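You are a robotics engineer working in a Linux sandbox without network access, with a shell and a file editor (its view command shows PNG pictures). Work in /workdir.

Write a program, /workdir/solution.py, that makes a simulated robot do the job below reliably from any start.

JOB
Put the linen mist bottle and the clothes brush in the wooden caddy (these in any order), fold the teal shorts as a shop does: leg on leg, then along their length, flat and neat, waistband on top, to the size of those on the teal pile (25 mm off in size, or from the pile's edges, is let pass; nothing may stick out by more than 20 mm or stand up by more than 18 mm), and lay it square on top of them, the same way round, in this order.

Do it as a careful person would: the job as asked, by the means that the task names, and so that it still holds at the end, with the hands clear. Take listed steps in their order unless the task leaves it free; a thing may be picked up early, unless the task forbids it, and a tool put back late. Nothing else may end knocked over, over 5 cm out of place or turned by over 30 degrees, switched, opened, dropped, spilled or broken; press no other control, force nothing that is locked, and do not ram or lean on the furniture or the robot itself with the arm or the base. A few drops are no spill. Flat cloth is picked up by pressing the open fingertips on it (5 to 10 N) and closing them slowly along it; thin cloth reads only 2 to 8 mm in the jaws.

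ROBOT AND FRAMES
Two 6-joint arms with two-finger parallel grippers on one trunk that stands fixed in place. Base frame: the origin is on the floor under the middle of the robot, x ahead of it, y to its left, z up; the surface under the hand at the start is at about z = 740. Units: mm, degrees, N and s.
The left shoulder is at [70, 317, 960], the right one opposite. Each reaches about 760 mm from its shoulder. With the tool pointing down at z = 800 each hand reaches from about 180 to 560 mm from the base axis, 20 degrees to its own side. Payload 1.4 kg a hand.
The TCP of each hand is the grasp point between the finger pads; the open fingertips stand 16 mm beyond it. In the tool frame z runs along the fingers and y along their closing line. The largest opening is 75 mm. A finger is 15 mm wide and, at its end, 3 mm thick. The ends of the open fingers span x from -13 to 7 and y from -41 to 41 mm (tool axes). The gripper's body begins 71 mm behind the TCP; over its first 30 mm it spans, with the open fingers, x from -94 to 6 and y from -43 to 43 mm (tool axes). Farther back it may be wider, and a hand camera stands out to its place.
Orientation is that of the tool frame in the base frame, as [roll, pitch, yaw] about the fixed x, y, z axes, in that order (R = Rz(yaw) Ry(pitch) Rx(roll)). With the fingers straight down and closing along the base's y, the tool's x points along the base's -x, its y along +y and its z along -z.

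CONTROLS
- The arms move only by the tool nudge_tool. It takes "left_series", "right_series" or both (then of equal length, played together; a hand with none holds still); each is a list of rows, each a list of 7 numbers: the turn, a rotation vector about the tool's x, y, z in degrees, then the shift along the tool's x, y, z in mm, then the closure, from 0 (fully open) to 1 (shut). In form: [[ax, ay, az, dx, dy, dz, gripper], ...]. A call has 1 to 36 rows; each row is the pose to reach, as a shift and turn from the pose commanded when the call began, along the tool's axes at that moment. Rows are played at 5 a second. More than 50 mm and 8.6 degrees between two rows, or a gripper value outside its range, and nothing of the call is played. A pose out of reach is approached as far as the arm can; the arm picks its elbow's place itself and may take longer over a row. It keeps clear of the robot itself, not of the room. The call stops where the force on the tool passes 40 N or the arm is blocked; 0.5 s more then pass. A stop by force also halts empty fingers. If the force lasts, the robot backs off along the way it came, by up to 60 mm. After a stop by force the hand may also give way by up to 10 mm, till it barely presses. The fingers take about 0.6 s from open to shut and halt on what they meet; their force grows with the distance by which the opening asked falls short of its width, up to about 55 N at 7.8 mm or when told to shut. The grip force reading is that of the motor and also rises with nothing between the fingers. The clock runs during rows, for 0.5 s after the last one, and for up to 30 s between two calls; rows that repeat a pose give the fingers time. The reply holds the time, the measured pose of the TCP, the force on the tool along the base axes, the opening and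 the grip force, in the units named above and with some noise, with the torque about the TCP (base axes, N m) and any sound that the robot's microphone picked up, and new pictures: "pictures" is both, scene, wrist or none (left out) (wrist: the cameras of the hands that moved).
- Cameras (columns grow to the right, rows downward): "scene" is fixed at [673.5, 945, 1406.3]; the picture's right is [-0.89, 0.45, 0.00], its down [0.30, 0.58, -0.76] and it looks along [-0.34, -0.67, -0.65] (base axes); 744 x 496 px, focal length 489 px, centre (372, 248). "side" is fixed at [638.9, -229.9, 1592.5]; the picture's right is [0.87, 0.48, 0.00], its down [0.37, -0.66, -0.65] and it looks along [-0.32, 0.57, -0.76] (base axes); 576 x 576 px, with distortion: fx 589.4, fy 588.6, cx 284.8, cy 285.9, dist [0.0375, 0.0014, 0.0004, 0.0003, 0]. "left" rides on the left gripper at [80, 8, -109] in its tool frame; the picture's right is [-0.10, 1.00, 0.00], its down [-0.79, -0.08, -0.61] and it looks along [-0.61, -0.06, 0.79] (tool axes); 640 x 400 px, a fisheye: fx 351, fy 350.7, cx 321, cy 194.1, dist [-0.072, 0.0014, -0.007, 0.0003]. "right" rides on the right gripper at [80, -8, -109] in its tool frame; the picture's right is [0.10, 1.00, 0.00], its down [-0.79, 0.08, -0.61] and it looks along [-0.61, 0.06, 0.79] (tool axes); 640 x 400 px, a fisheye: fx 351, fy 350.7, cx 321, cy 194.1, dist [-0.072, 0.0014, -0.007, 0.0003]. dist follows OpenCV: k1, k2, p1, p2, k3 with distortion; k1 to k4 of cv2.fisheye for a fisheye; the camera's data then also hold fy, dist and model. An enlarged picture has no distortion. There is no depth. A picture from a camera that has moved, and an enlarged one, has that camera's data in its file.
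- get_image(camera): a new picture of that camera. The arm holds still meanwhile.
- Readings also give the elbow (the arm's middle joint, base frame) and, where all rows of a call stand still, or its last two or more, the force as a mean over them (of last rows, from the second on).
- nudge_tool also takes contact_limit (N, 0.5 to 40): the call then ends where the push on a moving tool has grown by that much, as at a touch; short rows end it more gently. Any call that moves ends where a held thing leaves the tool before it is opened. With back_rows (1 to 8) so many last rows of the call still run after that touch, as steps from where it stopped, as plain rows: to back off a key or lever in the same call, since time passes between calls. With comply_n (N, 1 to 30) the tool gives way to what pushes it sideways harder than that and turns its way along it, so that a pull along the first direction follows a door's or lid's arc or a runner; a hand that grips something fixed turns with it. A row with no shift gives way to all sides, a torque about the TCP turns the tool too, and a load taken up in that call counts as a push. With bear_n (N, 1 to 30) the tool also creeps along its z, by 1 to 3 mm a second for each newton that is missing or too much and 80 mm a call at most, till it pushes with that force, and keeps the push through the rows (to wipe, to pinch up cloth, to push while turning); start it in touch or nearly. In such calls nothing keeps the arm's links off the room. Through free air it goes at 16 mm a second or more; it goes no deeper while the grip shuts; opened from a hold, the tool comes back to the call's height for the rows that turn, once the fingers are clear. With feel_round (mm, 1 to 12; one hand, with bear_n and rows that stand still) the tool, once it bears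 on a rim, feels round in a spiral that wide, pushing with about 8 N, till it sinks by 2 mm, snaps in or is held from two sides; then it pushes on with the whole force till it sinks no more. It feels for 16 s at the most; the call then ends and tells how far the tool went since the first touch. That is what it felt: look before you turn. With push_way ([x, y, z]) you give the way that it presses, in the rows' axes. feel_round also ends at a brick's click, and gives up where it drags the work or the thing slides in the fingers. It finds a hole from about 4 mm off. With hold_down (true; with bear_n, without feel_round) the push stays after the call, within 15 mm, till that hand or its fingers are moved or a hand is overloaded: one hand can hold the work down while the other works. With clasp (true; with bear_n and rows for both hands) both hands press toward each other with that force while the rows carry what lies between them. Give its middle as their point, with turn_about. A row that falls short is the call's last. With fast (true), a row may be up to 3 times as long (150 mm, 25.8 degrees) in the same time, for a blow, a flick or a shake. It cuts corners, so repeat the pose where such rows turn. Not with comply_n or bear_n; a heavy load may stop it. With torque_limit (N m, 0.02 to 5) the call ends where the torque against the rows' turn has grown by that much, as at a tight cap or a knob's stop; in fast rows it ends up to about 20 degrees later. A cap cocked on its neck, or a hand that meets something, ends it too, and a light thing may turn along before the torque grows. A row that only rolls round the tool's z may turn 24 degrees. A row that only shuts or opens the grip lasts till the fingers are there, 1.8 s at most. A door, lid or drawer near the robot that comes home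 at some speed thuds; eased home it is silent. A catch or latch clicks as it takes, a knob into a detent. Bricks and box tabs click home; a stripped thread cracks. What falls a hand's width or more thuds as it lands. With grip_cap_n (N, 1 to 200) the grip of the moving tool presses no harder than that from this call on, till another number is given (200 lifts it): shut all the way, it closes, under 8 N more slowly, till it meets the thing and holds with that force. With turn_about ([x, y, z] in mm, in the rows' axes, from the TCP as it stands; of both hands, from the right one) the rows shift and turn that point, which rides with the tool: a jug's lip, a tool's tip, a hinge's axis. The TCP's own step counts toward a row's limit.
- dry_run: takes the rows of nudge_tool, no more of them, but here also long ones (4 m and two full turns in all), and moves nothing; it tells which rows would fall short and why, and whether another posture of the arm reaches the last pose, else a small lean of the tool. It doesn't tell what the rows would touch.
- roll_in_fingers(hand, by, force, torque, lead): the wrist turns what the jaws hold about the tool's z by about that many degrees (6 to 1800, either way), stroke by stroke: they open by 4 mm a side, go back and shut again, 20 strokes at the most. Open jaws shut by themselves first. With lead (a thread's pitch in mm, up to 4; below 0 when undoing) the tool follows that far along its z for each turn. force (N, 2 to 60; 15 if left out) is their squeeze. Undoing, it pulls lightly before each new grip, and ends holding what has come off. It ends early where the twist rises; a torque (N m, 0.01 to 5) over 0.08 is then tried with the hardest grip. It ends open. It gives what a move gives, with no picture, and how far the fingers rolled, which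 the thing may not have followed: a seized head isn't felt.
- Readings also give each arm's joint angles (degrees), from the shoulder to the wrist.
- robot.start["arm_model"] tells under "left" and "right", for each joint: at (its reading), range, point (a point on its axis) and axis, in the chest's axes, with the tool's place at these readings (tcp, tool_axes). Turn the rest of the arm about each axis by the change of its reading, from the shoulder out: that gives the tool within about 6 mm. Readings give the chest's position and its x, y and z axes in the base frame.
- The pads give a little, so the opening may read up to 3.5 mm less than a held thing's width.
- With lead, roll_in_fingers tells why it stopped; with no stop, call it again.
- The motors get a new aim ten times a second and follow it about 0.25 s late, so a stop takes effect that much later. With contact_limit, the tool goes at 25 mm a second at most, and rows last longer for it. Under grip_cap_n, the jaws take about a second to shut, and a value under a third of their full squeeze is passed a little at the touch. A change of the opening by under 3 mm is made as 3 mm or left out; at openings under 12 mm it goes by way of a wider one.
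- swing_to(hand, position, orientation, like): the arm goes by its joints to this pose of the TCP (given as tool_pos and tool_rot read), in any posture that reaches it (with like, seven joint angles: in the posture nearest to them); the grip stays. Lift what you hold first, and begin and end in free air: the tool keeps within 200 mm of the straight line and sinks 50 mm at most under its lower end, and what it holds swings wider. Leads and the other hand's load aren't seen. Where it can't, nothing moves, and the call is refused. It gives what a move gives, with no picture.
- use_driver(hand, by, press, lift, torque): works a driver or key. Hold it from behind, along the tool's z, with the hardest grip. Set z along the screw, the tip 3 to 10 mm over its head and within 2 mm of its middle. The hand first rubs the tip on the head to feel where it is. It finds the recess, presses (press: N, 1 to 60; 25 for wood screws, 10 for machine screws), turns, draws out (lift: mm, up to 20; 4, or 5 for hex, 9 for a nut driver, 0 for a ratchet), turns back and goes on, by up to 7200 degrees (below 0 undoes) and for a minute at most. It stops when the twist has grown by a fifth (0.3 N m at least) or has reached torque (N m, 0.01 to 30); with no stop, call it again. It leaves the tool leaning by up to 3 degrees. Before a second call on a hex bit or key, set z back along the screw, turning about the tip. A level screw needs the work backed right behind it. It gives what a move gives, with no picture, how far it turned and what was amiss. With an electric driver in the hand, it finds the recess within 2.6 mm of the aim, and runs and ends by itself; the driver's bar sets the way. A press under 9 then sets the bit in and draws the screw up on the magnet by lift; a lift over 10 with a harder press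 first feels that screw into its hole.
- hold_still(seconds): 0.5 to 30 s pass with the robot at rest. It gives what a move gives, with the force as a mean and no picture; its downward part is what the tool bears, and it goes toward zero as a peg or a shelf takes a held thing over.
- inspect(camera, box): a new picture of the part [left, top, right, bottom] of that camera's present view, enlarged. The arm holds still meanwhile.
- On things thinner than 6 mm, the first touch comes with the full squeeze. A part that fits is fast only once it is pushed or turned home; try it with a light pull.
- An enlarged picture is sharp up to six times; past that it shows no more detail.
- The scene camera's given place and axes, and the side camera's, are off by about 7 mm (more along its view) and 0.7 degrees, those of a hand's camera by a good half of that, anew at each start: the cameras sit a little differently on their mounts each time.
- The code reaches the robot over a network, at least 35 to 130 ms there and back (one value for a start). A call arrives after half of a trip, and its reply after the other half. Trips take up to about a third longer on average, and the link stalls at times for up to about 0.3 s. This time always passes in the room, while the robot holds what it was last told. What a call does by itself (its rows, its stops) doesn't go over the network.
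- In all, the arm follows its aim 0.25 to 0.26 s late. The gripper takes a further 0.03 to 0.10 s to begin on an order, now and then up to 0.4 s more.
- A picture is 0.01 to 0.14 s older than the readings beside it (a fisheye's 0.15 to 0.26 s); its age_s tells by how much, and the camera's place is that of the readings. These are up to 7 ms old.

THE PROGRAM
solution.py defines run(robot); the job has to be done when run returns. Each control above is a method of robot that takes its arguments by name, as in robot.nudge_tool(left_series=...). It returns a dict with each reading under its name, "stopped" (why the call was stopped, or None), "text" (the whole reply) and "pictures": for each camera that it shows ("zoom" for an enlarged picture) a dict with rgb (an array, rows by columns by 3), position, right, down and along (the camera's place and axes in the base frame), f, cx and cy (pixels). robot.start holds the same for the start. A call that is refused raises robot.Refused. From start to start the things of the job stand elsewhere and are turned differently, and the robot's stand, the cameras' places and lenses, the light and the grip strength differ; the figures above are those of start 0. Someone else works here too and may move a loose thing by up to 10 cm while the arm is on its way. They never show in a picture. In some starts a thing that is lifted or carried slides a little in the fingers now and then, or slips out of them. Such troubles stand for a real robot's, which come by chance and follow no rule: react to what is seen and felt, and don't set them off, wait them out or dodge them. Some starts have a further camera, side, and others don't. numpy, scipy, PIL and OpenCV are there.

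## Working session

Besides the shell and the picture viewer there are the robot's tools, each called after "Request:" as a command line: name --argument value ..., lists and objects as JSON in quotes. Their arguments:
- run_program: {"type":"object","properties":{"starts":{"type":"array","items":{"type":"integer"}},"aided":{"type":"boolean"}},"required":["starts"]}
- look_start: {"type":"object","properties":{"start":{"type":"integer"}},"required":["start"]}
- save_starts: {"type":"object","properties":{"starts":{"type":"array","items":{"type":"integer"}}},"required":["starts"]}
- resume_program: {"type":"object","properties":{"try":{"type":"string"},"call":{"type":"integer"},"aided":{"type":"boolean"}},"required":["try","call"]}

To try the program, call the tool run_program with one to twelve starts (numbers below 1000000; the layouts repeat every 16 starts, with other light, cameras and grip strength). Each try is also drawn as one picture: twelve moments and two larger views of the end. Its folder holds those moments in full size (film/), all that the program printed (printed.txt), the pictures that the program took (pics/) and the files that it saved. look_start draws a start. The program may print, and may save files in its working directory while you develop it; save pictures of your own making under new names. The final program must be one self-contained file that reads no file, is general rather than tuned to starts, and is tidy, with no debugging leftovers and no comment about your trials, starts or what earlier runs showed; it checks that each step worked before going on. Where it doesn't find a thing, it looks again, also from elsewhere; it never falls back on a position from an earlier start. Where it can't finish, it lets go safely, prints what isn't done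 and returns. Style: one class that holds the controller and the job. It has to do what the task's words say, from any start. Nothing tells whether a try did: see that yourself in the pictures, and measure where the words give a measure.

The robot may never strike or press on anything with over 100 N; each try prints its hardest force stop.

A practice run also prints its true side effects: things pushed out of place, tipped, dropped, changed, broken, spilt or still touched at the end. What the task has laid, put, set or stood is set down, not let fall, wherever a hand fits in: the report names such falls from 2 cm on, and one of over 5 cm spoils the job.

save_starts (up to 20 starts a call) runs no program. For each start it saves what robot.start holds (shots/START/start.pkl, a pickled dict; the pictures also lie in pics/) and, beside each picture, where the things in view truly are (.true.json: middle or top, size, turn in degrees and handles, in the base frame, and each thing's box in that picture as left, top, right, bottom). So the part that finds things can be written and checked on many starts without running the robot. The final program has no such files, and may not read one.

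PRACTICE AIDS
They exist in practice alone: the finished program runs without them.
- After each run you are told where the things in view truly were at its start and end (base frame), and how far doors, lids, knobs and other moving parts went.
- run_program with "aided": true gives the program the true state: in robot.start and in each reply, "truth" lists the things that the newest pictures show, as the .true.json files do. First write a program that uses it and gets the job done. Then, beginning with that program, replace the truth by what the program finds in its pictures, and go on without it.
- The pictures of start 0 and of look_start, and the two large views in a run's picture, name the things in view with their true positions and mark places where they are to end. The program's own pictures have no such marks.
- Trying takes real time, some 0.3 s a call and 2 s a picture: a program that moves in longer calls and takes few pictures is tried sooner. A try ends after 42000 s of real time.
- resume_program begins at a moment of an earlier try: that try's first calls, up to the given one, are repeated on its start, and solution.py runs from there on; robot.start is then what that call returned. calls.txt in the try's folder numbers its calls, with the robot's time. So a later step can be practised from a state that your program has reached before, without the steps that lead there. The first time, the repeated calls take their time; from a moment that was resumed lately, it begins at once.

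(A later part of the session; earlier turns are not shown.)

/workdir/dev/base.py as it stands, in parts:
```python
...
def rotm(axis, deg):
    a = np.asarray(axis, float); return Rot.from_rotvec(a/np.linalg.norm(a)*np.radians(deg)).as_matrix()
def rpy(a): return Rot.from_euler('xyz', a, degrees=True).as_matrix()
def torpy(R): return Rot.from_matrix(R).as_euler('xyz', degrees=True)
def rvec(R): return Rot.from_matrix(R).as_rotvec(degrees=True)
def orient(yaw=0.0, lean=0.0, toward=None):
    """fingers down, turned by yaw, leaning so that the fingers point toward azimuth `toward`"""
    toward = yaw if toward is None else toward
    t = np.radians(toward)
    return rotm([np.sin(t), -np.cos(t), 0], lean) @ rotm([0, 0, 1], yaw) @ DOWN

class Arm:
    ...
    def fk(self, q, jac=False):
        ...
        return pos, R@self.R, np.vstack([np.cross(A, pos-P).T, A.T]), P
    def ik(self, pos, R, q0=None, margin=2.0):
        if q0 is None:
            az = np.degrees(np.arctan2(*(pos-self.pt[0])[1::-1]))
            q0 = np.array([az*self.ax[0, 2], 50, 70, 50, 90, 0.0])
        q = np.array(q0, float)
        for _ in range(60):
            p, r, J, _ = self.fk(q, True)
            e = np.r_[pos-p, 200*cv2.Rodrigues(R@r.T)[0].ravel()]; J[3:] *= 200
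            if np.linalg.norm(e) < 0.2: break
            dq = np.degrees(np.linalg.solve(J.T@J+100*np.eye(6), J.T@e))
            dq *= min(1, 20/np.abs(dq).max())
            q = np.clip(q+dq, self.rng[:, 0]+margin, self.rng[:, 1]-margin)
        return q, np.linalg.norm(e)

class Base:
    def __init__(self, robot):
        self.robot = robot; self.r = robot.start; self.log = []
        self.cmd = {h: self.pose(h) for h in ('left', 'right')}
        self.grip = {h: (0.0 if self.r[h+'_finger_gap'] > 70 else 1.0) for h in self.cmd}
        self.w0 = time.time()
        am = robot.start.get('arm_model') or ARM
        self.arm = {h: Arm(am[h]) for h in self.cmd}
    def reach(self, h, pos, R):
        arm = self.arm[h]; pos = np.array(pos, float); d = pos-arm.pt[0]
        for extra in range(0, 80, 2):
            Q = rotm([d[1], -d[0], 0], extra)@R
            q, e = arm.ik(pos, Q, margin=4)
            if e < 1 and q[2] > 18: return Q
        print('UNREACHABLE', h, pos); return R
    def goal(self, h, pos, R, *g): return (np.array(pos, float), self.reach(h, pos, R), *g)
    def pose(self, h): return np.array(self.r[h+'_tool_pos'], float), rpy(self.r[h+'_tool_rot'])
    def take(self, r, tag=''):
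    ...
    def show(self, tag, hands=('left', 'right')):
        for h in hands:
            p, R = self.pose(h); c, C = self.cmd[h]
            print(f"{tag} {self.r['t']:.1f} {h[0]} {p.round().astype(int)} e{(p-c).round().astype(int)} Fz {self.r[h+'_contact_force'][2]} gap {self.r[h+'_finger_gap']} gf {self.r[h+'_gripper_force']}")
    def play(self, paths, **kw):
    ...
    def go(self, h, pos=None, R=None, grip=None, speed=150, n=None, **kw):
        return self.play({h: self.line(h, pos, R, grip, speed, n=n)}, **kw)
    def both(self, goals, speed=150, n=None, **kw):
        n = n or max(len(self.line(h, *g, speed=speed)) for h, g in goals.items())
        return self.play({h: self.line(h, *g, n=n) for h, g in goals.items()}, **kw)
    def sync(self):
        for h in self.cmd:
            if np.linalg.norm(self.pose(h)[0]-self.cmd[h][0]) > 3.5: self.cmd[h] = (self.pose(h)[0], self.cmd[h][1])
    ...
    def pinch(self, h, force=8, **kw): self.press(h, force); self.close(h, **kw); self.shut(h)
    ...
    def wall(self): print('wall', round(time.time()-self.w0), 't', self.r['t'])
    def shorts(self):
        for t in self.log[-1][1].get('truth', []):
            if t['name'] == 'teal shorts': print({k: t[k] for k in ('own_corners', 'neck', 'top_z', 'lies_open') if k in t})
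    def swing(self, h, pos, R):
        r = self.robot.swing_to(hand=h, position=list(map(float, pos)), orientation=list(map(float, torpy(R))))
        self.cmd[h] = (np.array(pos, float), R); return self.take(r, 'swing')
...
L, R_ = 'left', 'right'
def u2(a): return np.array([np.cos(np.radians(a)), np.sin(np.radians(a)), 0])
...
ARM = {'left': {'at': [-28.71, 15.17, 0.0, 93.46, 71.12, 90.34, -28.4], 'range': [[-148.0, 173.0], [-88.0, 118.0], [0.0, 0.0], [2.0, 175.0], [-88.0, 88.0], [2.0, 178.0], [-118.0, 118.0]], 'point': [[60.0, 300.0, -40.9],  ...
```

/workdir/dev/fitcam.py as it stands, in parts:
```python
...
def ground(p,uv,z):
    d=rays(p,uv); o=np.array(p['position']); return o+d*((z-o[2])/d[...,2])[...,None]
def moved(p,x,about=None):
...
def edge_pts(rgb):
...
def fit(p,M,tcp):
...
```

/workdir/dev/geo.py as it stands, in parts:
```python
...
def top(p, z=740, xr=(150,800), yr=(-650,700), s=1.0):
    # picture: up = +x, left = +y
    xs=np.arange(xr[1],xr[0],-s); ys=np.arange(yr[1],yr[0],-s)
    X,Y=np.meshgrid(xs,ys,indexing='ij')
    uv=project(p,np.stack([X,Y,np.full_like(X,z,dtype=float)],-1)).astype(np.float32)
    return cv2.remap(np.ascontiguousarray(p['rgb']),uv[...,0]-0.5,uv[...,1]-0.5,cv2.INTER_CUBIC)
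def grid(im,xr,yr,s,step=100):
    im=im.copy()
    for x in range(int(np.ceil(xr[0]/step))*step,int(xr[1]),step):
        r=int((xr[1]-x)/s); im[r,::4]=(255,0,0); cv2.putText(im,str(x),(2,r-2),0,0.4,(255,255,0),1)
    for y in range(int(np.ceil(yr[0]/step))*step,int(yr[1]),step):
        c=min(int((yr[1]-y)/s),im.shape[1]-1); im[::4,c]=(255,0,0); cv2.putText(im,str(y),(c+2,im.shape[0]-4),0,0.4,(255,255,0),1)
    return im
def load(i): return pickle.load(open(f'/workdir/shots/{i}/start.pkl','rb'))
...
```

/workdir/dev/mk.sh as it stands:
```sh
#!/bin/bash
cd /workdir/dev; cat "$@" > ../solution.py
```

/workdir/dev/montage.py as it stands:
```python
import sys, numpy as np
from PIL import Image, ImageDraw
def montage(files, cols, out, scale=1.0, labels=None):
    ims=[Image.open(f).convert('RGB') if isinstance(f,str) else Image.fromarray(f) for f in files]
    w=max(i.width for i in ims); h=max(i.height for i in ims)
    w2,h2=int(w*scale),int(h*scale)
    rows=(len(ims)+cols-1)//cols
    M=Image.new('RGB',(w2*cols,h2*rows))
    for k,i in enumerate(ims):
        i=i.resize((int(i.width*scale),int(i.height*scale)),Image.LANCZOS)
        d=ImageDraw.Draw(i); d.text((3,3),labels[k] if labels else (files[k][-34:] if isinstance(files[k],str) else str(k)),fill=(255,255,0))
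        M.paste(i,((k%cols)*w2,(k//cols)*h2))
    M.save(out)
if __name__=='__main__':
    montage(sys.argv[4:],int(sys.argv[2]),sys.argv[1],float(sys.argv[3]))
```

```bash
cd /workdir/dev; cat > calan.py <<'E'
from fitcam import *
import sys
np.set_printoptions(suppress=True,linewidth=200)
M=np.load('outline.npy')
for s in (4,2,9):
    out,am=pickle.load(open(f'../runs/013_start{s}/cal.pkl','rb'))
    for h,q,(p,R),pic in out:
        x,e,n=fit(pic,M,p)
        print(s,h[0],p.round(),np.round(q)[[0,1,3,4,5,6]],'rot',x[:3].round(1),'toolrot',(R.T@x[:3]).round(1),'t',x[3:].round(),round(e,2),n)
E
python3 calan.py
```

```text
4 l [330. 300. 949.] [  0.  10. 101.  69.  90.  -0.] rot [-3.6  0.6  0.3] toolrot [ 3.6  0.6 -0.3] t [1. 7. 3.] 0.53 675
4 l [421. 200. 900.] [14. 34. 79. 67. 90. 14.] rot [-2.   1.2  0.3] toolrot [ 2.   1.2 -0.3] t [1. 4. 6.] 0.62 746
4 l [480. 249. 950.] [ 13.  37.  62.  80.  90. -77.] rot [-2.3  1.6  0.4] toolrot [ 1.6 -2.3 -0.4] t [1. 7. 2.] 0.52 799
4 l [451. 101. 951.] [ 28.  40.  56.  75.  85. -32.] rot [-1.   1.5 -0.2] toolrot [ 1.9 -0.1 -0.2] t [-3.  8.  3.] 0.55 665
4 l [350. 100. 900.] [34. 30. 86. 65. 90.  4.] rot [-1.1  2.2 -0.3] toolrot [2.1 1.3 0.3] t [3. 7. 5.] 0.82 782
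4 l [349.   0. 949.] [ 51.  20.  89.  51.  92. -49.] rot [ 1.9  3.7 -1. ] toolrot [4.1 1.1 0.5] t [11.  5.  5.] 0.54 395
4 l [401. 302. 900.] [ -7.  20. 100.  60.  90.  72.] rot [-2.7  0.3  0.2] toolrot [ 0.2  2.7 -0.2] t [1. 2. 6.] 0.54 732
4 l [550. 150. 880.] [18. 44. 67. 45. 98. 17.] rot [-1.6  1.6 -0.4] toolrot [ 1.6  1.6 -0.3] t [ 0.  6. -0.] 0.46 618
4 l [500.   2. 898.] [ 39.  40.  74.  37.  95. -52.] rot [ 0.   1.9 -0.1] toolrot [ 1.8  0.1 -0.3] t [-2. 11. -2.] 0.56 475
4 l [300. 251. 850.] [  4.   1. 134.  43.  65. -85.] rot [-1.3  1.2 -0.1] toolrot [ 1.1 -1.3 -0.4] t [5. 7. 9.] 0.81 739
4 l [ 450.  349. 1000.] [ -1.  25.  69.  84.  90. -90.] rot [-3.   0.8  0.3] toolrot [ 0.8 -3.  -0.4] t [-2.  6.  1.] 0.5 776
4 r [ 331. -200.  950.] [18. 13. 97. 70. 90. 17.] rot [-1.2 -1.2 -4. ] toolrot [ 1.2 -1.3  4. ] t [ 5. -0. 12.] 0.6 664
4 r [420. -48. 901.] [32. 50. 51. 79. 90. 32.] rot [-1.5 -1.6 -4.1] toolrot [ 1.5 -1.6  4.1] t [ 4.  4. 11.] 0.6 565
4 r [ 481. -200.  949.] [ 19.  41.  55.  83.  90. -71.] rot [-0.1 -1.5 -4.6] toolrot [1.6 0.1 4.6] t [-4. -4.  9.] 0.71 553
4 r [451.  49. 951.] [ 42.  54.  32.  72.  87. -17.] rot [-0.6 -0.3 -3.9] toolrot [1.9 0.6 3.4] t [-3.  3. 10.] 0.54 814
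4 r [330.  81. 900.] [50. 54. 44. 80. 90. 50.] rot [-1.1 -2.4 -3.4] toolrot [ 1.2 -2.5  3.3] t [3. 5. 6.] 0.8 770
4 r [329.  79. 898.] [ 58.  54.  43.  79.  90. -32.] rot [-1.1 -1.4 -3.7] toolrot [1.6 1.3 3.6] t [ 0.  4. 11.] 0.75 823
4 r [ 400. -101.  898.] [24. 30. 86. 65. 90. 84.] rot [-1.7 -1.7 -3.7] toolrot [-0.6 -2.3  3.7] t [ 6. -1.  8.] 0.5 516
4 r [548. -50. 881.] [ 29.  57.  43.  58. 102.  27.] rot [ -7.9   6.6 -13.6] toolrot [12.9  6.6  9. ] t [-5. 65. 60.] 0.42 373
4 r [500.  49. 898.] [ 44.  49.  58.  44.  97. -48.] rot [ 0.6  0.1 -4. ] toolrot [0.9 1.1 3.7] t [-3.  3.  8.] 0.73 721
4 r [ 299. -151.  849.] [ 27.   4. 131.  33.  68. -61.] rot [-1.8  0.4 -4.1] toolrot [1.4 1.8 3.9] t [-4. -5. 13.] 0.73 646
4 r [ 399. -249. 1000.] [ 16.  18.  79.  83.  90. -74.] rot [-0.7 -1.1 -3.9] toolrot [1.1 0.7 3.9] t [-1. -3. 13.] 0.73 624
2 l [330. 300. 952.] [  0.   9. 101.  69.  90.  -0.] rot [ 0.9  5.3 -0.6] toolrot [-0.9  5.3  0.6] t [4. 9. 6.] 0.56 553
2 l [422. 200. 901.] [14. 33. 79. 66. 90. 14.] rot [-0.7  6.  -1.3] toolrot [0.7 6.  1.2] t [ 2. 27.  8.] 0.49 386
2 l [480. 250. 950.] [ 13.  37.  63.  80.  90. -77.] rot [ 2.1  5.  -0.9] toolrot [5.  2.1 0.9] t [-2.  7.  4.] 0.58 245
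2 l [450. 101. 950.] [ 28.  40.  57.  75.  85. -32.] rot [ 2.1  7.2 -2.5] toolrot [5.5 5.4 1.6] t [11. 29. 11.] 0.45 286
2 l [348. 100. 900.] [34. 30. 86. 65. 90.  4.] rot [ 1.5  4.8 -1.9] toolrot [1.1 5.  1.9] t [ 8. 30. 20.] 0.47 483
2 l [349.   0. 949.] [ 51.  20.  89.  51.  92. -49.] rot [ 6.5 -5.1  6.3] toolrot [-4.9  8.6 -3.1] t [-43. -73. -39.] 0.15 48
2 l [401. 300. 900.] [ -7.  19. 100.  60.  90.  73.] rot [ 5.7  2.3 -3. ] toolrot [-3.3 -5.1  3. ] t [-18. -15.  -1.] 0.57 435
2 l [551. 150. 881.] [18. 44. 67. 45. 97. 17.] rot [ 4.3  2.5 -3. ] toolrot [-2.6  2.5  4.5] t [ 21.  37. -45.] 0.63 144
2 l [500.   2. 898.] [ 39.  40.  74.  37.  95. -52.] rot [7.3 7.2 1.7] toolrot [ 6.9  7.7 -0.1] t [22. 18. -7.] 0.46 207
2 l [299. 251. 849.] [  5.   1. 134.  43.  66. -85.] rot [ 1.   5.5 -0.3] toolrot [ 5.1  1.  -2. ] t [ 4. 10.  0.] 0.55 412
2 l [ 455.  349. 1000.] [ -1.  25.  69.  82.  90. -91.] rot [ 0.5  5.3 -0.5] toolrot [5.3 0.5 0.6] t [-1.  1.  0.] 0.59 471
2 r [ 330. -200.  951.] [18. 13. 97. 70. 90. 17.] rot [ 2.9 -3.6 -0.5] toolrot [-2.8 -3.7  0.5] t [-1. -3.  1.] 0.53 569
2 r [420. -49. 904.] [32. 50. 50. 79. 90. 31.] rot [ 5.4 -2.9 -0.3] toolrot [-5.4 -3.   0.3] t [ 2. -6.  6.] 0.6 393
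2 r [ 481. -200.  949.] [ 19.  41.  56.  83.  90. -71.] rot [ 2.5 -3.3 -1.2] toolrot [ 3.2 -2.5  1.2] t [1. 2. 3.] 0.59 563
2 r [451.  48. 952.] [ 42.  54.  33.  72.  87. -18.] rot [ 2.  -2.7  0.6] toolrot [ 1.  -3.1 -0.9] t [-1. 13.  1.] 0.48 615
2 r [330.  81. 901.] [50. 54. 43. 80. 90. 50.] rot [ 2.6 -2.3  0.9] toolrot [-2.6 -2.3 -0.9] t [-1. 10.  0.] 0.79 529
2 r [329.  80. 900.] [ 58.  55.  42.  79.  90. -32.] rot [ 2.1 -0.6 -0.3] toolrot [ 0.6 -2.1  0.3] t [ 1. 13.  5.] 0.64 753
2 r [ 400. -100.  899.] [24. 30. 86. 65. 90. 84.] rot [ 1.5 -1.5 -1.6] toolrot [-2.   0.5  1.6] t [5. 7. 8.] 0.49 360
2 r [549. -50. 881.] [ 28.  58.  42.  59. 102.  27.] rot [-42.6  13.9 -42.1] toolrot [56.3 13.5 20.5] t [ 164.   50. -111.] 0.57 438
2 r [499.  50. 898.] [ 44.  49.  58.  44.  97. -48.] rot [ 1.9 -1.1 -0.4] toolrot [ 1.2 -1.6  0.9] t [2. 9. 7.] 0.7 511
2 r [ 300. -150.  849.] [ 26.   4. 131.  33.  68. -61.] rot [ 2.4 -8.4 -0.8] toolrot [ 8.  -2.5 -2.8] t [-23.   0. -16.] 0.45 349
2 r [ 399. -249. 1000.] [ 16.  18.  79.  83.  90. -74.] rot [ 1.4 -2.9 -0.7] toolrot [ 2.9 -1.4  0.7] t [ 5.  6. 11.] 0.67 617
9 l [330. 299. 949.] [  0.   9. 101.  69.  90.   0.] rot [-4.2 -2.6  2.2] toolrot [ 4.2 -2.6 -2.2] t [ 4.  9. -5.] 0.51 510
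9 l [419. 200. 901.] [14. 34. 79. 68. 90. 14.] rot [-3.4 -2.   1.9] toolrot [ 3.4 -2.1 -1.9] t [ 2.  1. -1.] 0.61 532
9 l [480. 250. 950.] [ 13.  37.  62.  81.  90. -77.] rot [-3.7 -2.   2. ] toolrot [-2.  -3.7 -2. ] t [-1.  2. -4.] 0.51 506
9 l [450. 101. 950.] [ 28.  40.  56.  76.  85. -32.] rot [-4.9 -0.5  0.2] toolrot [ 1.9 -4.5 -0.6] t [ 8.  4. -7.] 0.52 401
9 l [350.  99. 899.] [34. 30. 86. 65. 90.  4.] rot [-3.7 -0.9  1.7] toolrot [ 2.8 -2.6 -1.7] t [ 1. -6. -3.] 0.88 708
9 l [350.  -0. 949.] [ 51.  20.  89.  51.  92. -49.] rot [-4.8  2.   0. ] toolrot [ 1.  -4.8 -1.7] t [ 2. -1. -2.] 0.48 324
9 l [401. 301. 899.] [ -7.  19. 100.  60.  90.  73.] rot [-1.9 -3.1  2.1] toolrot [ 3.4  1.3 -2.1] t [ 4.  8. -2.] 0.49 559
9 l [548. 150. 880.] [18. 44. 67. 45. 97. 16.] rot [-3.7 -1.6  0.9] toolrot [ 3.  -1.6 -2.4] t [ 3. -1.  1.] 0.37 525
9 l [500.   1. 898.] [ 39.  40.  74.  37.  95. -52.] rot [-3.9 -0.1  0.7] toolrot [-0.5 -3.2 -2.3] t [-3. -5. -1.] 0.58 418
9 l [302. 251. 850.] [  5.   0. 135.  42.  66. -84.] rot [-1.7 -2.3  1.8] toolrot [-2.9 -1.7 -0.6] t [ 5.  3. 10.] 0.66 568
9 l [ 450.  350. 1000.] [ -1.  25.  69.  84.  90. -90.] rot [-3.1 -3.3  2.1] toolrot [-3.3 -3.1 -2.2] t [-4.  3. -2.] 0.5 428
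9 r [ 332. -200.  950.] [18. 13. 97. 70. 90. 18.] rot [-1.3  2.5 -1.4] toolrot [1.3 2.5 1.4] t [ -4. -14.   0.] 0.52 583
9 r [421. -50. 900.] [32. 50. 51. 78. 90. 31.] rot [-1.8  2.8 -1.1] toolrot [1.8 2.8 1.1] t [ -2. -19.   0.] 0.57 567
9 r [ 481. -200.  949.] [ 19.  41.  55.  83.  90. -71.] rot [-1.6  3.  -2.3] toolrot [-2.9  1.6  2.3] t [ -1. -16.  -1.] 0.64 666
9 r [452.  49. 951.] [ 42.  54.  33.  71.  87. -18.] rot [-3.3  2.7 -1.6] toolrot [-0.2  4.3  1.4] t [ -0. -22.  -5.] 0.74 498
9 r [329.  80. 899.] [50. 54. 44. 80. 90. 50.] rot [-3.6  1.2  0.2] toolrot [ 3.6  1.2 -0.2] t [  6. -14.   4.] 0.76 541
9 r [329.  79. 899.] [ 58.  54.  43.  79.  90. -32.] rot [-4.5  2.1 -1.4] toolrot [-2.   4.6  1.4] t [ 14. -20.   6.] 0.6 692
9 r [ 399. -101.  899.] [24. 30. 86. 65. 90. 84.] rot [-1.7  3.1 -0.5] toolrot [3.5 0.1 0.5] t [  2. -10.   0.] 0.48 470
9 r [550. -50. 880.] [ 28.  58.  42.  58. 101.  27.] rot [-49.2  35.6 -66.9] toolrot [73.  34.9 40.1] t [ 187.   13. -129.] 0.62 153
9 r [500.  48. 898.] [ 44.  49.  58.  44.  97. -48.] rot [-2.6  2.3 -2.2] toolrot [-1.9  3.4  1.4] t [  9. -11.  -3.] 0.68 549
9 r [ 300. -151.  850.] [ 26.   4. 131.  34.  68. -61.] rot [-4.1 10.1 -0.5] toolrot [-8.9  4.1  4.7] t [41. -7. 22.] 0.51 258
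9 r [ 400. -249. 1000.] [ 15.  18.  79.  83.  89. -75.] rot [-1.6  3.4 -1.6] toolrot [-3.4  1.6  1.6] t [  1. -14.   0.] 0.68 786
```

```bash
cd /workdir/dev; cat > calfit.py <<'E'
from fitcam import *
import sys
np.set_printoptions(suppress=True,linewidth=200)
M=np.load('outline.npy'); T=cKDTree(M)
_,nb=T.query(M,8); D=M[nb]-M[nb].mean(1,keepdims=True); N=np.linalg.svd(D)[2][:,1]
def grav(arm,q):
    p,R,J,P=arm.fk(q,True); A=J[3:].T
    pts=[(P[1]+P[2])/2,(P[2]+P[3])/2,(P[4]+p)/2]; m=[1.5,1.2,1.3]; first=[1,2,5]
    tau=np.zeros(6)
    for c,mm,f in zip(pts,m,first):
        for k in range(f+1): tau[k]+=A[k]@np.cross(c-P[k],[0,0,-9.81*mm])/1000
    return tau
def truecam(arm,q,pose,pic,x):
    q=np.array(q)[[0,1,3,4,5,6]]
    p0,R0=arm.fk(q); tau=grav(arm,q)
    dq=x[:6]+np.r_[0,x[12:15],x[14],0]*tau
    p1,R1=arm.fk(q+dq); Q=R1@R0.T
    p,R=pose; 
    Qc=Q@R@Rot.from_rotvec(x[6:9],degrees=True).as_matrix()@R.T
    c=dict(pic)
    for k in('right','down','along'): c[k]=Qc@np.array(pic[k])
    c['position']=p+p1-p0+Q@(np.array(pic['position'])-p+R@x[9:12])
    return c,p1-p0,rvec(Q)
res={}
for s in (4,2,9):
    out,am=pickle.load(open(f'../runs/013_start{s}/cal.pkl','rb'))
    for h in('left','right'):
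      arm=Arm(am[h]); S=[o for o in out if o[0]==h]
      print('fk-vs-reading',np.round([np.linalg.norm(arm.fk(np.array(o[1])[[0,1,3,4,5,6]])[0]-o[2][0]) for o in S],1))
      UV=[edge_pts(o[3]['rgb'])[::3] for o in S]
      for mode in ('off','comp'):
        x=np.zeros(15); pri=np.r_[[1/2]*6,[1/.4]*3,[1/3]*3,[1e3 if mode=='off' else 1/.3]*3]
        for sc in (15,8,4,2,1.5,1):
            idx=[]
            for o,uv in zip(S,UV):
                P=ground(truecam(arm,o[1],o[2],o[3],x)[0],uv,744)[:,:2]; d,i=T.query(P); k=(d<4*sc)&((P[:,1]>-195)|(P[:,0]<450)); idx.append((uv[k],i[k]))
            def f(x,parts=False):
                r=[((ground(truecam(arm,o[1],o[2],o[3],x)[0],uv,744)[:,:2]-M[i])*N[i]).sum(1) for o,(uv,i) in zip(S,idx)]
                return r if parts else np.r_[np.concatenate(r),x*pri*3]
            x=least_squares(f,x,loss='soft_l1',f_scale=sc,max_nfev=6).x
        print(s,h,mode,'dq',x[:6].round(2),'cam',x[6:12].round(1),'C',x[12:].round(2),'rms',np.round([np.sqrt(np.mean(r**2)) for r in f(x,True)],1),[len(i) for _,i in idx])
      res[s,h]=x
pickle.dump(res,open('calres.pkl','wb'))
E
time python3 calfit.py 2>&1 | grep -v Warn
```

```text
fk-vs-reading [0.2 0.4 0.4 0.6 0.5 0.3 0.6 0.8 0.4 0.6 0.3]
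4 left off dq [-1.52  0.88 -0.91  0.97 -2.13 -1.4 ] cam [ 0.3 -0.6 -0.7  6.1 -1.1 -5.2] C [-0.  0.  0.] rms [1.4 1.4 1.1 2.3 2.4 2.8 1.6 1.5 3.9 1.  2. ] [262, 226, 262, 128, 158, 18, 215, 164, 92, 216, 228]
4 left comp dq [-1.58  0.83 -1.81  1.58 -2.34 -0.93] cam [ 0.1  0.1 -0.   3.1  0.5 -2.3] C [-0.02  0.03  1.3 ] rms [1.3 1.3 1.2 1.8 2.6 3.3 1.9 2.6 1.5 1.5 1.6] [249, 232, 268, 151, 140, 66, 222, 48, 122, 253, 285]
fk-vs-reading [0.2 0.3 0.2 0.2 0.4 0.3 0.1 0.4 0.3 0.2 0.3]
4 right off dq [ 0.61  0.75 -1.96  1.18  2.3   3.61] cam [-0.4 -0.6  0.8 -0.   1.  -4.2] C [-0.    0.01 -0.  ] rms [1.2 1.7 1.3 1.8 1.3 1.6 1.4 1.5 1.3 2.  1.5] [218, 150, 142, 201, 249, 204, 176, 137, 195, 148, 116]
4 right comp dq [ 0.21  0.68 -1.18  0.92  1.74  4.28] cam [ 0.2 -0.1  0.  -0.8  2.  -5. ] C [ 0.   -0.23  1.05] rms [1.1 1.5 1.3 1.5 1.4 1.7 1.5 2.1 1.4 1.5 1.7] [234, 179, 188, 240, 255, 223, 166, 138, 220, 179, 194]
fk-vs-reading [0.3 0.1 0.6 0.6 0.2 0.4 0.4 0.7 0.5 0.4 0.2]
2 left off dq [-0.79  2.83 -2.61  5.46  1.36 -1.62] cam [ 0.4 -0.6 -1.6  4.8  2.1 -4.9] C [-0.03  0.01  0.  ] rms [1.7 2.  2.  2.3 2.5 1.4 1.7 1.6 2.1 1.4 2.4] [201, 162, 109, 109, 123, 13, 68, 111, 89, 123, 41]
2 left comp dq [-0.4   4.66 -6.75  7.74  0.85 -0.18] cam [-0.4  0.5 -0.   3.3  6.3 -1.4] C [-0.18  0.25  1.77] rms [1.7 1.5 2.1 1.9 1.7 1.8 1.1 2.6 1.8 1.9 2. ] [179, 152, 123, 141, 127, 71, 114, 54, 104, 192, 117]
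fk-vs-reading [0.2 0.5 0.1 0.6 0.6 0.3 0.3 0.2 0.3 0.2 0.3]
2 right off dq [-0.09 -0.22 -1.34 -1.45 -0.76  0.04] cam [-0.2 -0.4  0.1  0.  -0.  -0. ] C [ 0.06 -0.    0.  ] rms [2.2 1.6 1.3 2.2 1.7 2.1 1.1 1.2 1.6 2.3 1.6] [206, 115, 173, 127, 206, 260, 163, 136, 200, 141, 187]
2 right comp dq [-0.15 -0.11 -0.59 -1.76 -0.85  0.04] cam [-0.2 -0.1  0.  -0.8 -2.2  0.7] C [ 0.08 -0.27  0.98] rms [1.5 1.8 1.3 1.8 1.7 1.6 1.6 1.6 1.3 1.6 1.5] [216, 119, 191, 201, 234, 259, 152, 137, 200, 132, 241]
fk-vs-reading [0.2 0.6 0.4 0.3 0.3 0.2 0.7 0.2 0.4 0.3 0.3]
9 left off dq [-0.55  0.39  0.18 -2.57 -1.88  1.24] cam [ 0.6 -0.6 -0.2  0.3  2.3 -1.7] C [ 0.03  0.   -0.  ] rms [1.7 1.8 2.1 1.9 1.7 1.5 2.3 1.7 1.5 2.2 2. ] [223, 205, 179, 136, 227, 101, 146, 168, 118, 179, 125]
9 left comp dq [-0.91 -3.6   3.23 -2.82 -2.27  1.62] cam [ 0.1 -0.3  0.   0.3 -0.6  5.6] C [ 0.2  -0.27  0.52] rms [1.9 1.6 1.7 1.6 2.1 1.8 2.6 1.1 1.6 1.5 1.9] [198, 203, 221, 138, 226, 99, 141, 177, 109, 226, 184]
fk-vs-reading [0.1 0.5 0.4 0.2 0.2 0.5 0.2 0.2 0.5 0.5 0.3]
9 right off dq [  0.57   4.73 -10.15   9.56   2.17   1.8 ] cam [-0.2 -0.4  0.1  8.5 -8.2  8.7] C [-0. -0.  0.] rms [1.8 1.4 2.  2.2 1.5 2.  2.1 1.7 1.5 2.1 1.3] [213, 195, 184, 246, 154, 216, 151, 146, 212, 6, 251]
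9 right comp dq [ 0.23  4.3  -1.26  6.84  2.09  1.5 ] cam [-0.1 -0.   0.   7.5 -6.2 -2.9] C [ 0.04 -1.32  0.94] rms [1.6 2.1 1.9 1.6 1.2 1.8 1.6 1.7 1.7 4.6 1.6] [219, 188, 188, 281, 161, 241, 169, 140, 215, 20, 246]
real	0m41.346s
user	1m7.353s
sys	0m0.093s
```

```bash
cd /workdir/dev; cat > piles.py <<'E'
from geo import *
from montage import montage
ims=[]
xr=(170,820); yr=(-680,-100)
for i in range(16):
    P=load(i)['pictures']; a=top(P['scene'],772,xr,yr,2.2)
    if 'side' in P:
        b=top(P['side'],772,xr,yr,2.2); m=a.sum(-1)==0; a[m]=b[m]
    ims.append(grid(a,xr,yr,2.2))
montage(ims,6,'m1.png')
E
python3 piles.py
```

```text
(no output)
```

View /workdir/dev/m1.png

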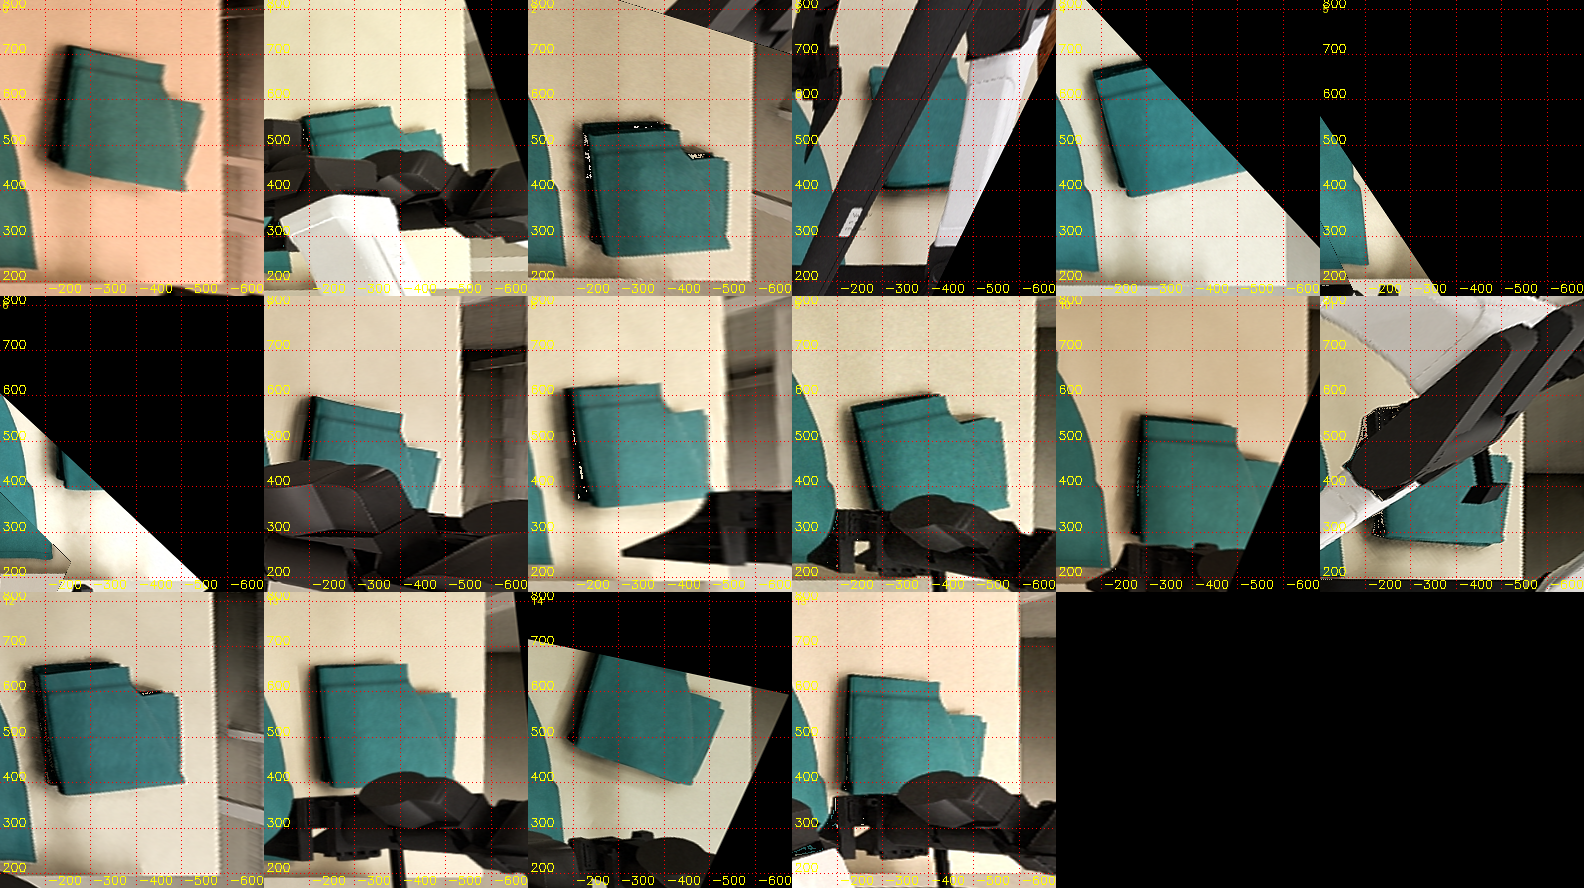

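```bash
cd /workdir/dev
python3 - <<'E'
s=open('base.py').read()
s=s.replace('''    def ik(self, pos''','''    cal = np.zeros(9)
    def slack(self, q):
        p, R, J, P = self.fk(q, True); A = J[3:].T; tau = np.zeros(6)
        for c, m, f in (((P[1]+P[2])/2, 1.5, 1), ((P[2]+P[3])/2, 1.2, 2), ((P[4]+p)/2, 1.3, 5)):
            tau[:f+1] += np.einsum('ij,ij->i', A, np.cross(c-P, [0, 0, -9.81e-3*m]))[:f+1]
        return self.cal[:6]+np.r_[0, self.cal[6:9], self.cal[8], 0]*tau
    def shift(self, q, pos, R, s):
        p0, R0 = self.fk(q); p1, R1 = self.fk(q+s*self.slack(q))
        return pos+p1-p0, R1@R0.T@R
    def ik(self, pos''')
s=s.replace('''        self.cmd = {h: self.pose(h) for h in ('left', 'right')}
''','''        am = robot.start.get('arm_model') or ARM
        self.arm = {h: Arm(am[h]) for h in (L, R_)}
        for h in self.arm: self.arm[h].cal = np.array(CAL[h])
        self.cmd = {h: self.pose(h) for h in ('left', 'right')}
''').replace('''        am = robot.start.get('arm_model') or ARM
        self.arm = {h: Arm(am[h]) for h in self.cmd}
''','')
s=s.replace('''    def pose(self, h): return np.array(self.r[h+'_tool_pos'], float), rpy(self.r[h+'_tool_rot'])''','''    def q(self, h): return np.array(self.r[h+'_joint angles'])[[0, 1, 3, 4, 5, 6]]
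    def pose(self, h): return self.arm[h].shift(self.q(h), np.array(self.r[h+'_tool_pos'], float), rpy(self.r[h+'_tool_rot']), 1)
    def asread(self, h, poses):
        q = self.q(h); out = []
        for p, R, *g in poses:
            q, e = self.arm[h].ik(p, R, q); out.append((*self.arm[h].shift(q, p, R, -1), *g))
        return out''')
s=s.replace('''                c, C = self.cmd[h]
                args[h+'_series'] = [[*map(float, rvec(C.T@R)), *map(float, C.T@(p-c)), float(g)] for p, R, g in path[i:i+36]]''','''                (c, C), *rows = self.asread(h, [self.cmd[h]]+path[i:i+36])
                args[h+'_series'] = [[*map(float, rvec(C.T@R)), *map(float, C.T@(p-c)), float(g)] for p, R, g in rows]''')
s=s.replace('''        r = self.robot.swing_to(hand=h, position=list(map(float, pos)), orientation=list(map(float, torpy(R))))''','''        pos = np.array(pos, float); p, Q = self.arm[h].shift(self.arm[h].ik(pos, R)[0], pos, R, -1)
        r = self.robot.swing_to(hand=h, position=list(map(float, p)), orientation=list(map(float, torpy(Q))))''')
s=s.replace("if e < 1 and q[2] > 18","if e < 1 and q[2] > 24")
s+='''
CAL = {'left': [-1.58, 0.83, -1.81, 1.58, -2.34, -0.93, -0.02, 0.03, 1.3], 'right': [0.21, 0.68, -1.18, 0.92, 1.74, 4.28, 0, -0.23, 1.05]}
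'''
open('base.py','w').write(s)
E
python3 montage.py m2.png 3 0.8 $(ls ../runs/010_start4/pics/*right.png | tail -6) ../runs/011_start4/pics/060_right.png ../runs/011_start4/pics/062_right.png; cat ../runs/008_start4/calls.txt | tail -22 | cut -c1-150
```

```text
32 52.5 s nudge_tool
33 54.3 s nudge_tool
34 54.4 s get_image
35 54.5 s get_image
36 55.3 s nudge_tool
37 56.9 s nudge_tool
38 64.5 s nudge_tool
39 65.3 s nudge_tool
40 65.3 s get_image
41 66.5 s nudge_tool
42 68.2 s nudge_tool
43 69.8 s nudge_tool
44 70.0 s get_image
45 71.8 s nudge_tool
46 73.8 s nudge_tool
47 74.9 s nudge_tool
48 76.1 s nudge_tool
49 77.4 s nudge_tool
50 79.0 s swing_to
51 80.3 s swing_to
52 80.4 s get_image
53 80.5 s get_image
```

View /workdir/dev/m2.png

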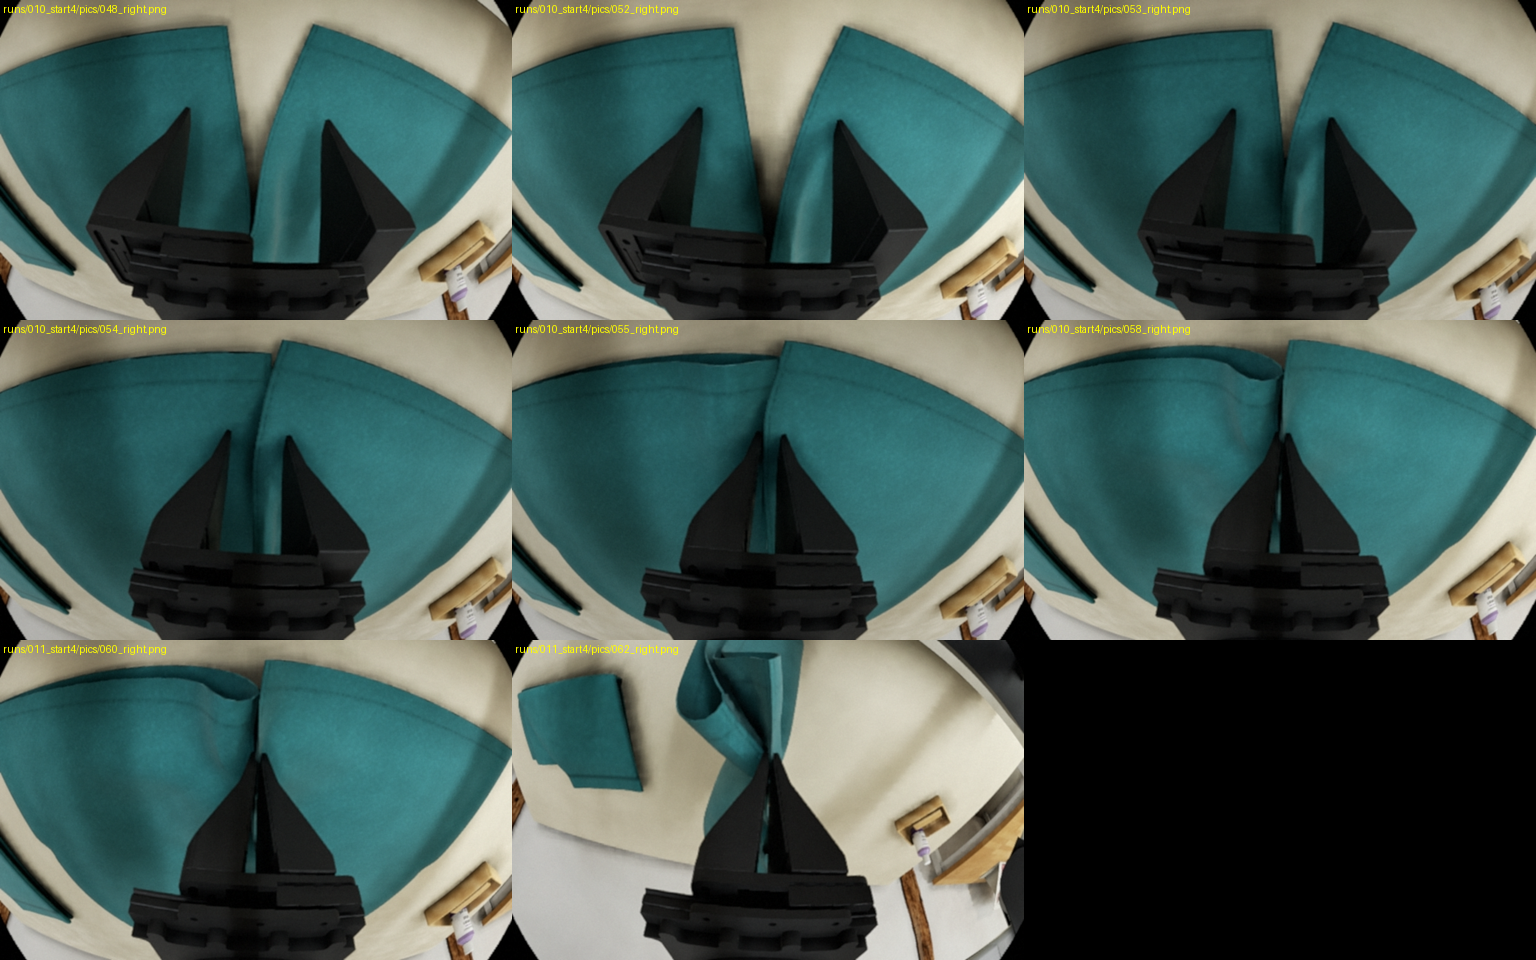

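```bash
cd /workdir/dev; head -10 ../runs/008_start4/calls.txt | cut -c1-100 >/dev/null; cat > f1.py <<'E'
def run(robot):
    j = Base(robot); j.show('start')
    RL = rotm([1,0,0], -55)@orient(0, 42)
    j.go(L, [668, 100, 790], j.reach(L, [668, 100, 790], RL))
    RR = orient(0, 16)
    j.go(R_, [400, 60, 830], RR); j.go(R_, [428, 100, 775], RR, pictures='wrist'); j.show('pre')
    j.pinch(R_); j.pic(R_); j.wall()
    def at(M, th, z, dz=0):
        d = 118*u2(th); M = np.r_[M, z]
        return {L: j.goal(L, M+d+[0, 0, dz], rotm(u2(th), -50)@orient(th, 42)), R_: j.goal(R_, M-d, orient(th, 16))}
    j.both(at([530, 70], 5, 900), pictures='both'); j.show('lift'); j.sync()
    j.both(at([480, -50], 15, 1040), pictures='both'); j.show('lift'); j.sync()
    j.pic('side'); j.wall()
    j.both(at([490, 60], 15, 960), pictures='scene'); j.show('lay')
    j.both(at([500, 200], 15, 820), pictures='scene'); j.show('lay')
    j.both(at([510, 260], 15, 775)); j.show('lay')
    g = at([510, 265], 15, 775)
    j.both({h: (*v, 0.5) for h, v in g.items()}, n=3)
    j.both(at([490, 285], 15, 860))
    j.swing(R_, [300, -300, 950], orient(0)); j.swing(L, [250, 450, 950], orient(0))
    j.pic('scene'); j.shorts(); j.pic('side')
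    j.wall()
E
./mk.sh base.py f1.py
```

```text
(no output)
```

Request:
resume_program --try "008_start4" --call 32 --aided true

```text
start 4: the program ran to its end; ended at 79 s after 19 calls; force stops 0; side effects: none; picture: runs/014_start4/film.png
truly, at the start (base frame, mm): linen mist bottle middle [400.0, 465.0, 799.0], turned -82.0 degrees; wooden caddy top [556.0, 512.0, 746.0], turned -114.0 degrees; clothes brush middle [377.0, 578.0, 754.0], turned 20.0 degrees; teal shorts middle [458.0, 100.0, 743.0], its own corners (two of the hem, then the upper outer ends) [[220.0, 417.0, 746.0], [220.0, -217.0, 746.0], [700.0, -98.0, 747.0], [699.0, 295.0, 751.0]], the middle of its top edge [700.0, 100.0, 742.0], 100% lying open; wooden caddy middle [556.0, 512.0, 757.0], turned -114.0 degrees
truly, at the end (base frame, mm): linen mist bottle middle [602.0, 523.0, 805.0], turned -84.0 degrees; wooden caddy top [556.0, 512.0, 746.0], turned -114.0 degrees; clothes brush middle [533.0, 494.0, 760.0], turned -25.0 degrees; teal shorts middle [462.0, 144.0, 751.0], its own corners (two of the hem, then the upper outer ends) [[232.0, 1.0, 773.0], [238.0, -30.0, 747.0], [690.0, 99.0, 751.0], [661.0, 111.0, 741.0]], the middle of its top edge [673.0, 295.0, 746.0], 40% lying open; folded teal shorts middle [560.0, -382.0, 764.0], turned -76.0 degrees; folded teal shorts middle [556.0, -387.0, 748.0], turned -78.0 degrees; wooden caddy middle [556.0, 512.0, 757.0], turned -114.0 degrees
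start 52.5 l [658 115 810] e[0 0 0] Fz -3.2 gap 6.1 gf 7.8
start 52.5 r [299 -46 833] e[0 0 0] Fz 0.6 gap 74.9 gf 0.0
pre 56.5 l [671  99 793] e[ 3 -1  3] Fz 2.1 gap 6.1 gf 7.4
pre 56.5 r [428 102 776] e[0 2 1] Fz 1.8 gap 74.9 gf 0.0
bear 58.9 r [427 101 764] e[-1  1  3] Fz 10.9 gap 74.9 gf 0.1
close 62.3 r [432 104 764] e[4 4 3] Fz 9.8 gap 11.0 gf 4.9
shut 63.7 r [432 105 764] e[4 5 3] Fz 10.5 gap 4.2 gf 58.2
wall 323 t 63.7
lift 65.4 l [647  79 902] e[-1 -1  2] Fz -3.7 gap 6.1 gf 6.9
lift 65.4 r [412  62 891] e[ 0  2 -9] Fz -4.1 gap 4.2 gf 58.2
lift 67.7 l [ 592  -18 1041] e[-2  1  1] Fz -4.6 gap 6.1 gf 7.3
lift 67.7 r [ 368  -80 1043] e[2 0 3] Fz -0.6 gap 4.2 gf 57.4
wall 462 t 67.7
lay 69.5 l [602  92 963] e[-1  1  3] Fz 2.4 gap 6.1 gf 7.3
lay 69.5 r [375  29 963] e[-1  0  3] Fz -4.2 gap 4.2 gf 58.0
lay 71.5 l [614 229 823] e[ 0 -2  3] Fz 2.8 gap 6.1 gf 6.7
lay 71.5 r [385 166 825] e[-1 -4  5] Fz 1.6 gap 4.2 gf 57.8
lay 73.1 l [625 288 776] e[ 1 -2  1] Fz 3.2 gap 6.1 gf 6.7
lay 73.1 r [396 226 779] e[ 0 -3  4] Fz 2.4 gap 4.2 gf 58.3
{'own_corners': [[232.0, 1.0, 773.0], [238.0, -30.0, 747.0], [690.0, 99.0, 751.0], [661.0, 111.0, 741.0]], 'neck': [673.0, 295.0, 746.0], 'top_z': 798.0, 'lies_open': 0.4}
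wall 685 t 78.7
```

```bash
cd /workdir/dev; ls ../runs/014_start4/pics/*.png | tr '\n' ' '; cat > show.sh <<'E'
#!/bin/bash
# show.sh run cols scale pattern...
r=$1; c=$2; s=$3; shift 3; f=""
for p in "$@"; do f="$f $(ls /workdir/runs/$r*/pics/$p.png)"; done
python3 /workdir/dev/montage.py /workdir/dev/m2.png $c $s $f
E
chmod +x show.sh; ./show.sh 014 4 0.62 '*_scene' '*_side' '*_right'
```

```text
../runs/014_start4/pics/046_right.png ../runs/014_start4/pics/052_right.png ../runs/014_start4/pics/053_left.png ../runs/014_start4/pics/053_right.png ../runs/014_start4/pics/053_scene.png ../runs/014_start4/pics/054_left.png ../runs/014_start4/pics/054_right.png ../runs/014_start4/pics/054_scene.png ../runs/014_start4/pics/055_side.png ../runs/014_start4/pics/056_scene.png ../runs/014_start4/pics/057_scene.png ../runs/014_start4/pics/064_scene.png ../runs/014_start4/pics/065_side.png 
```

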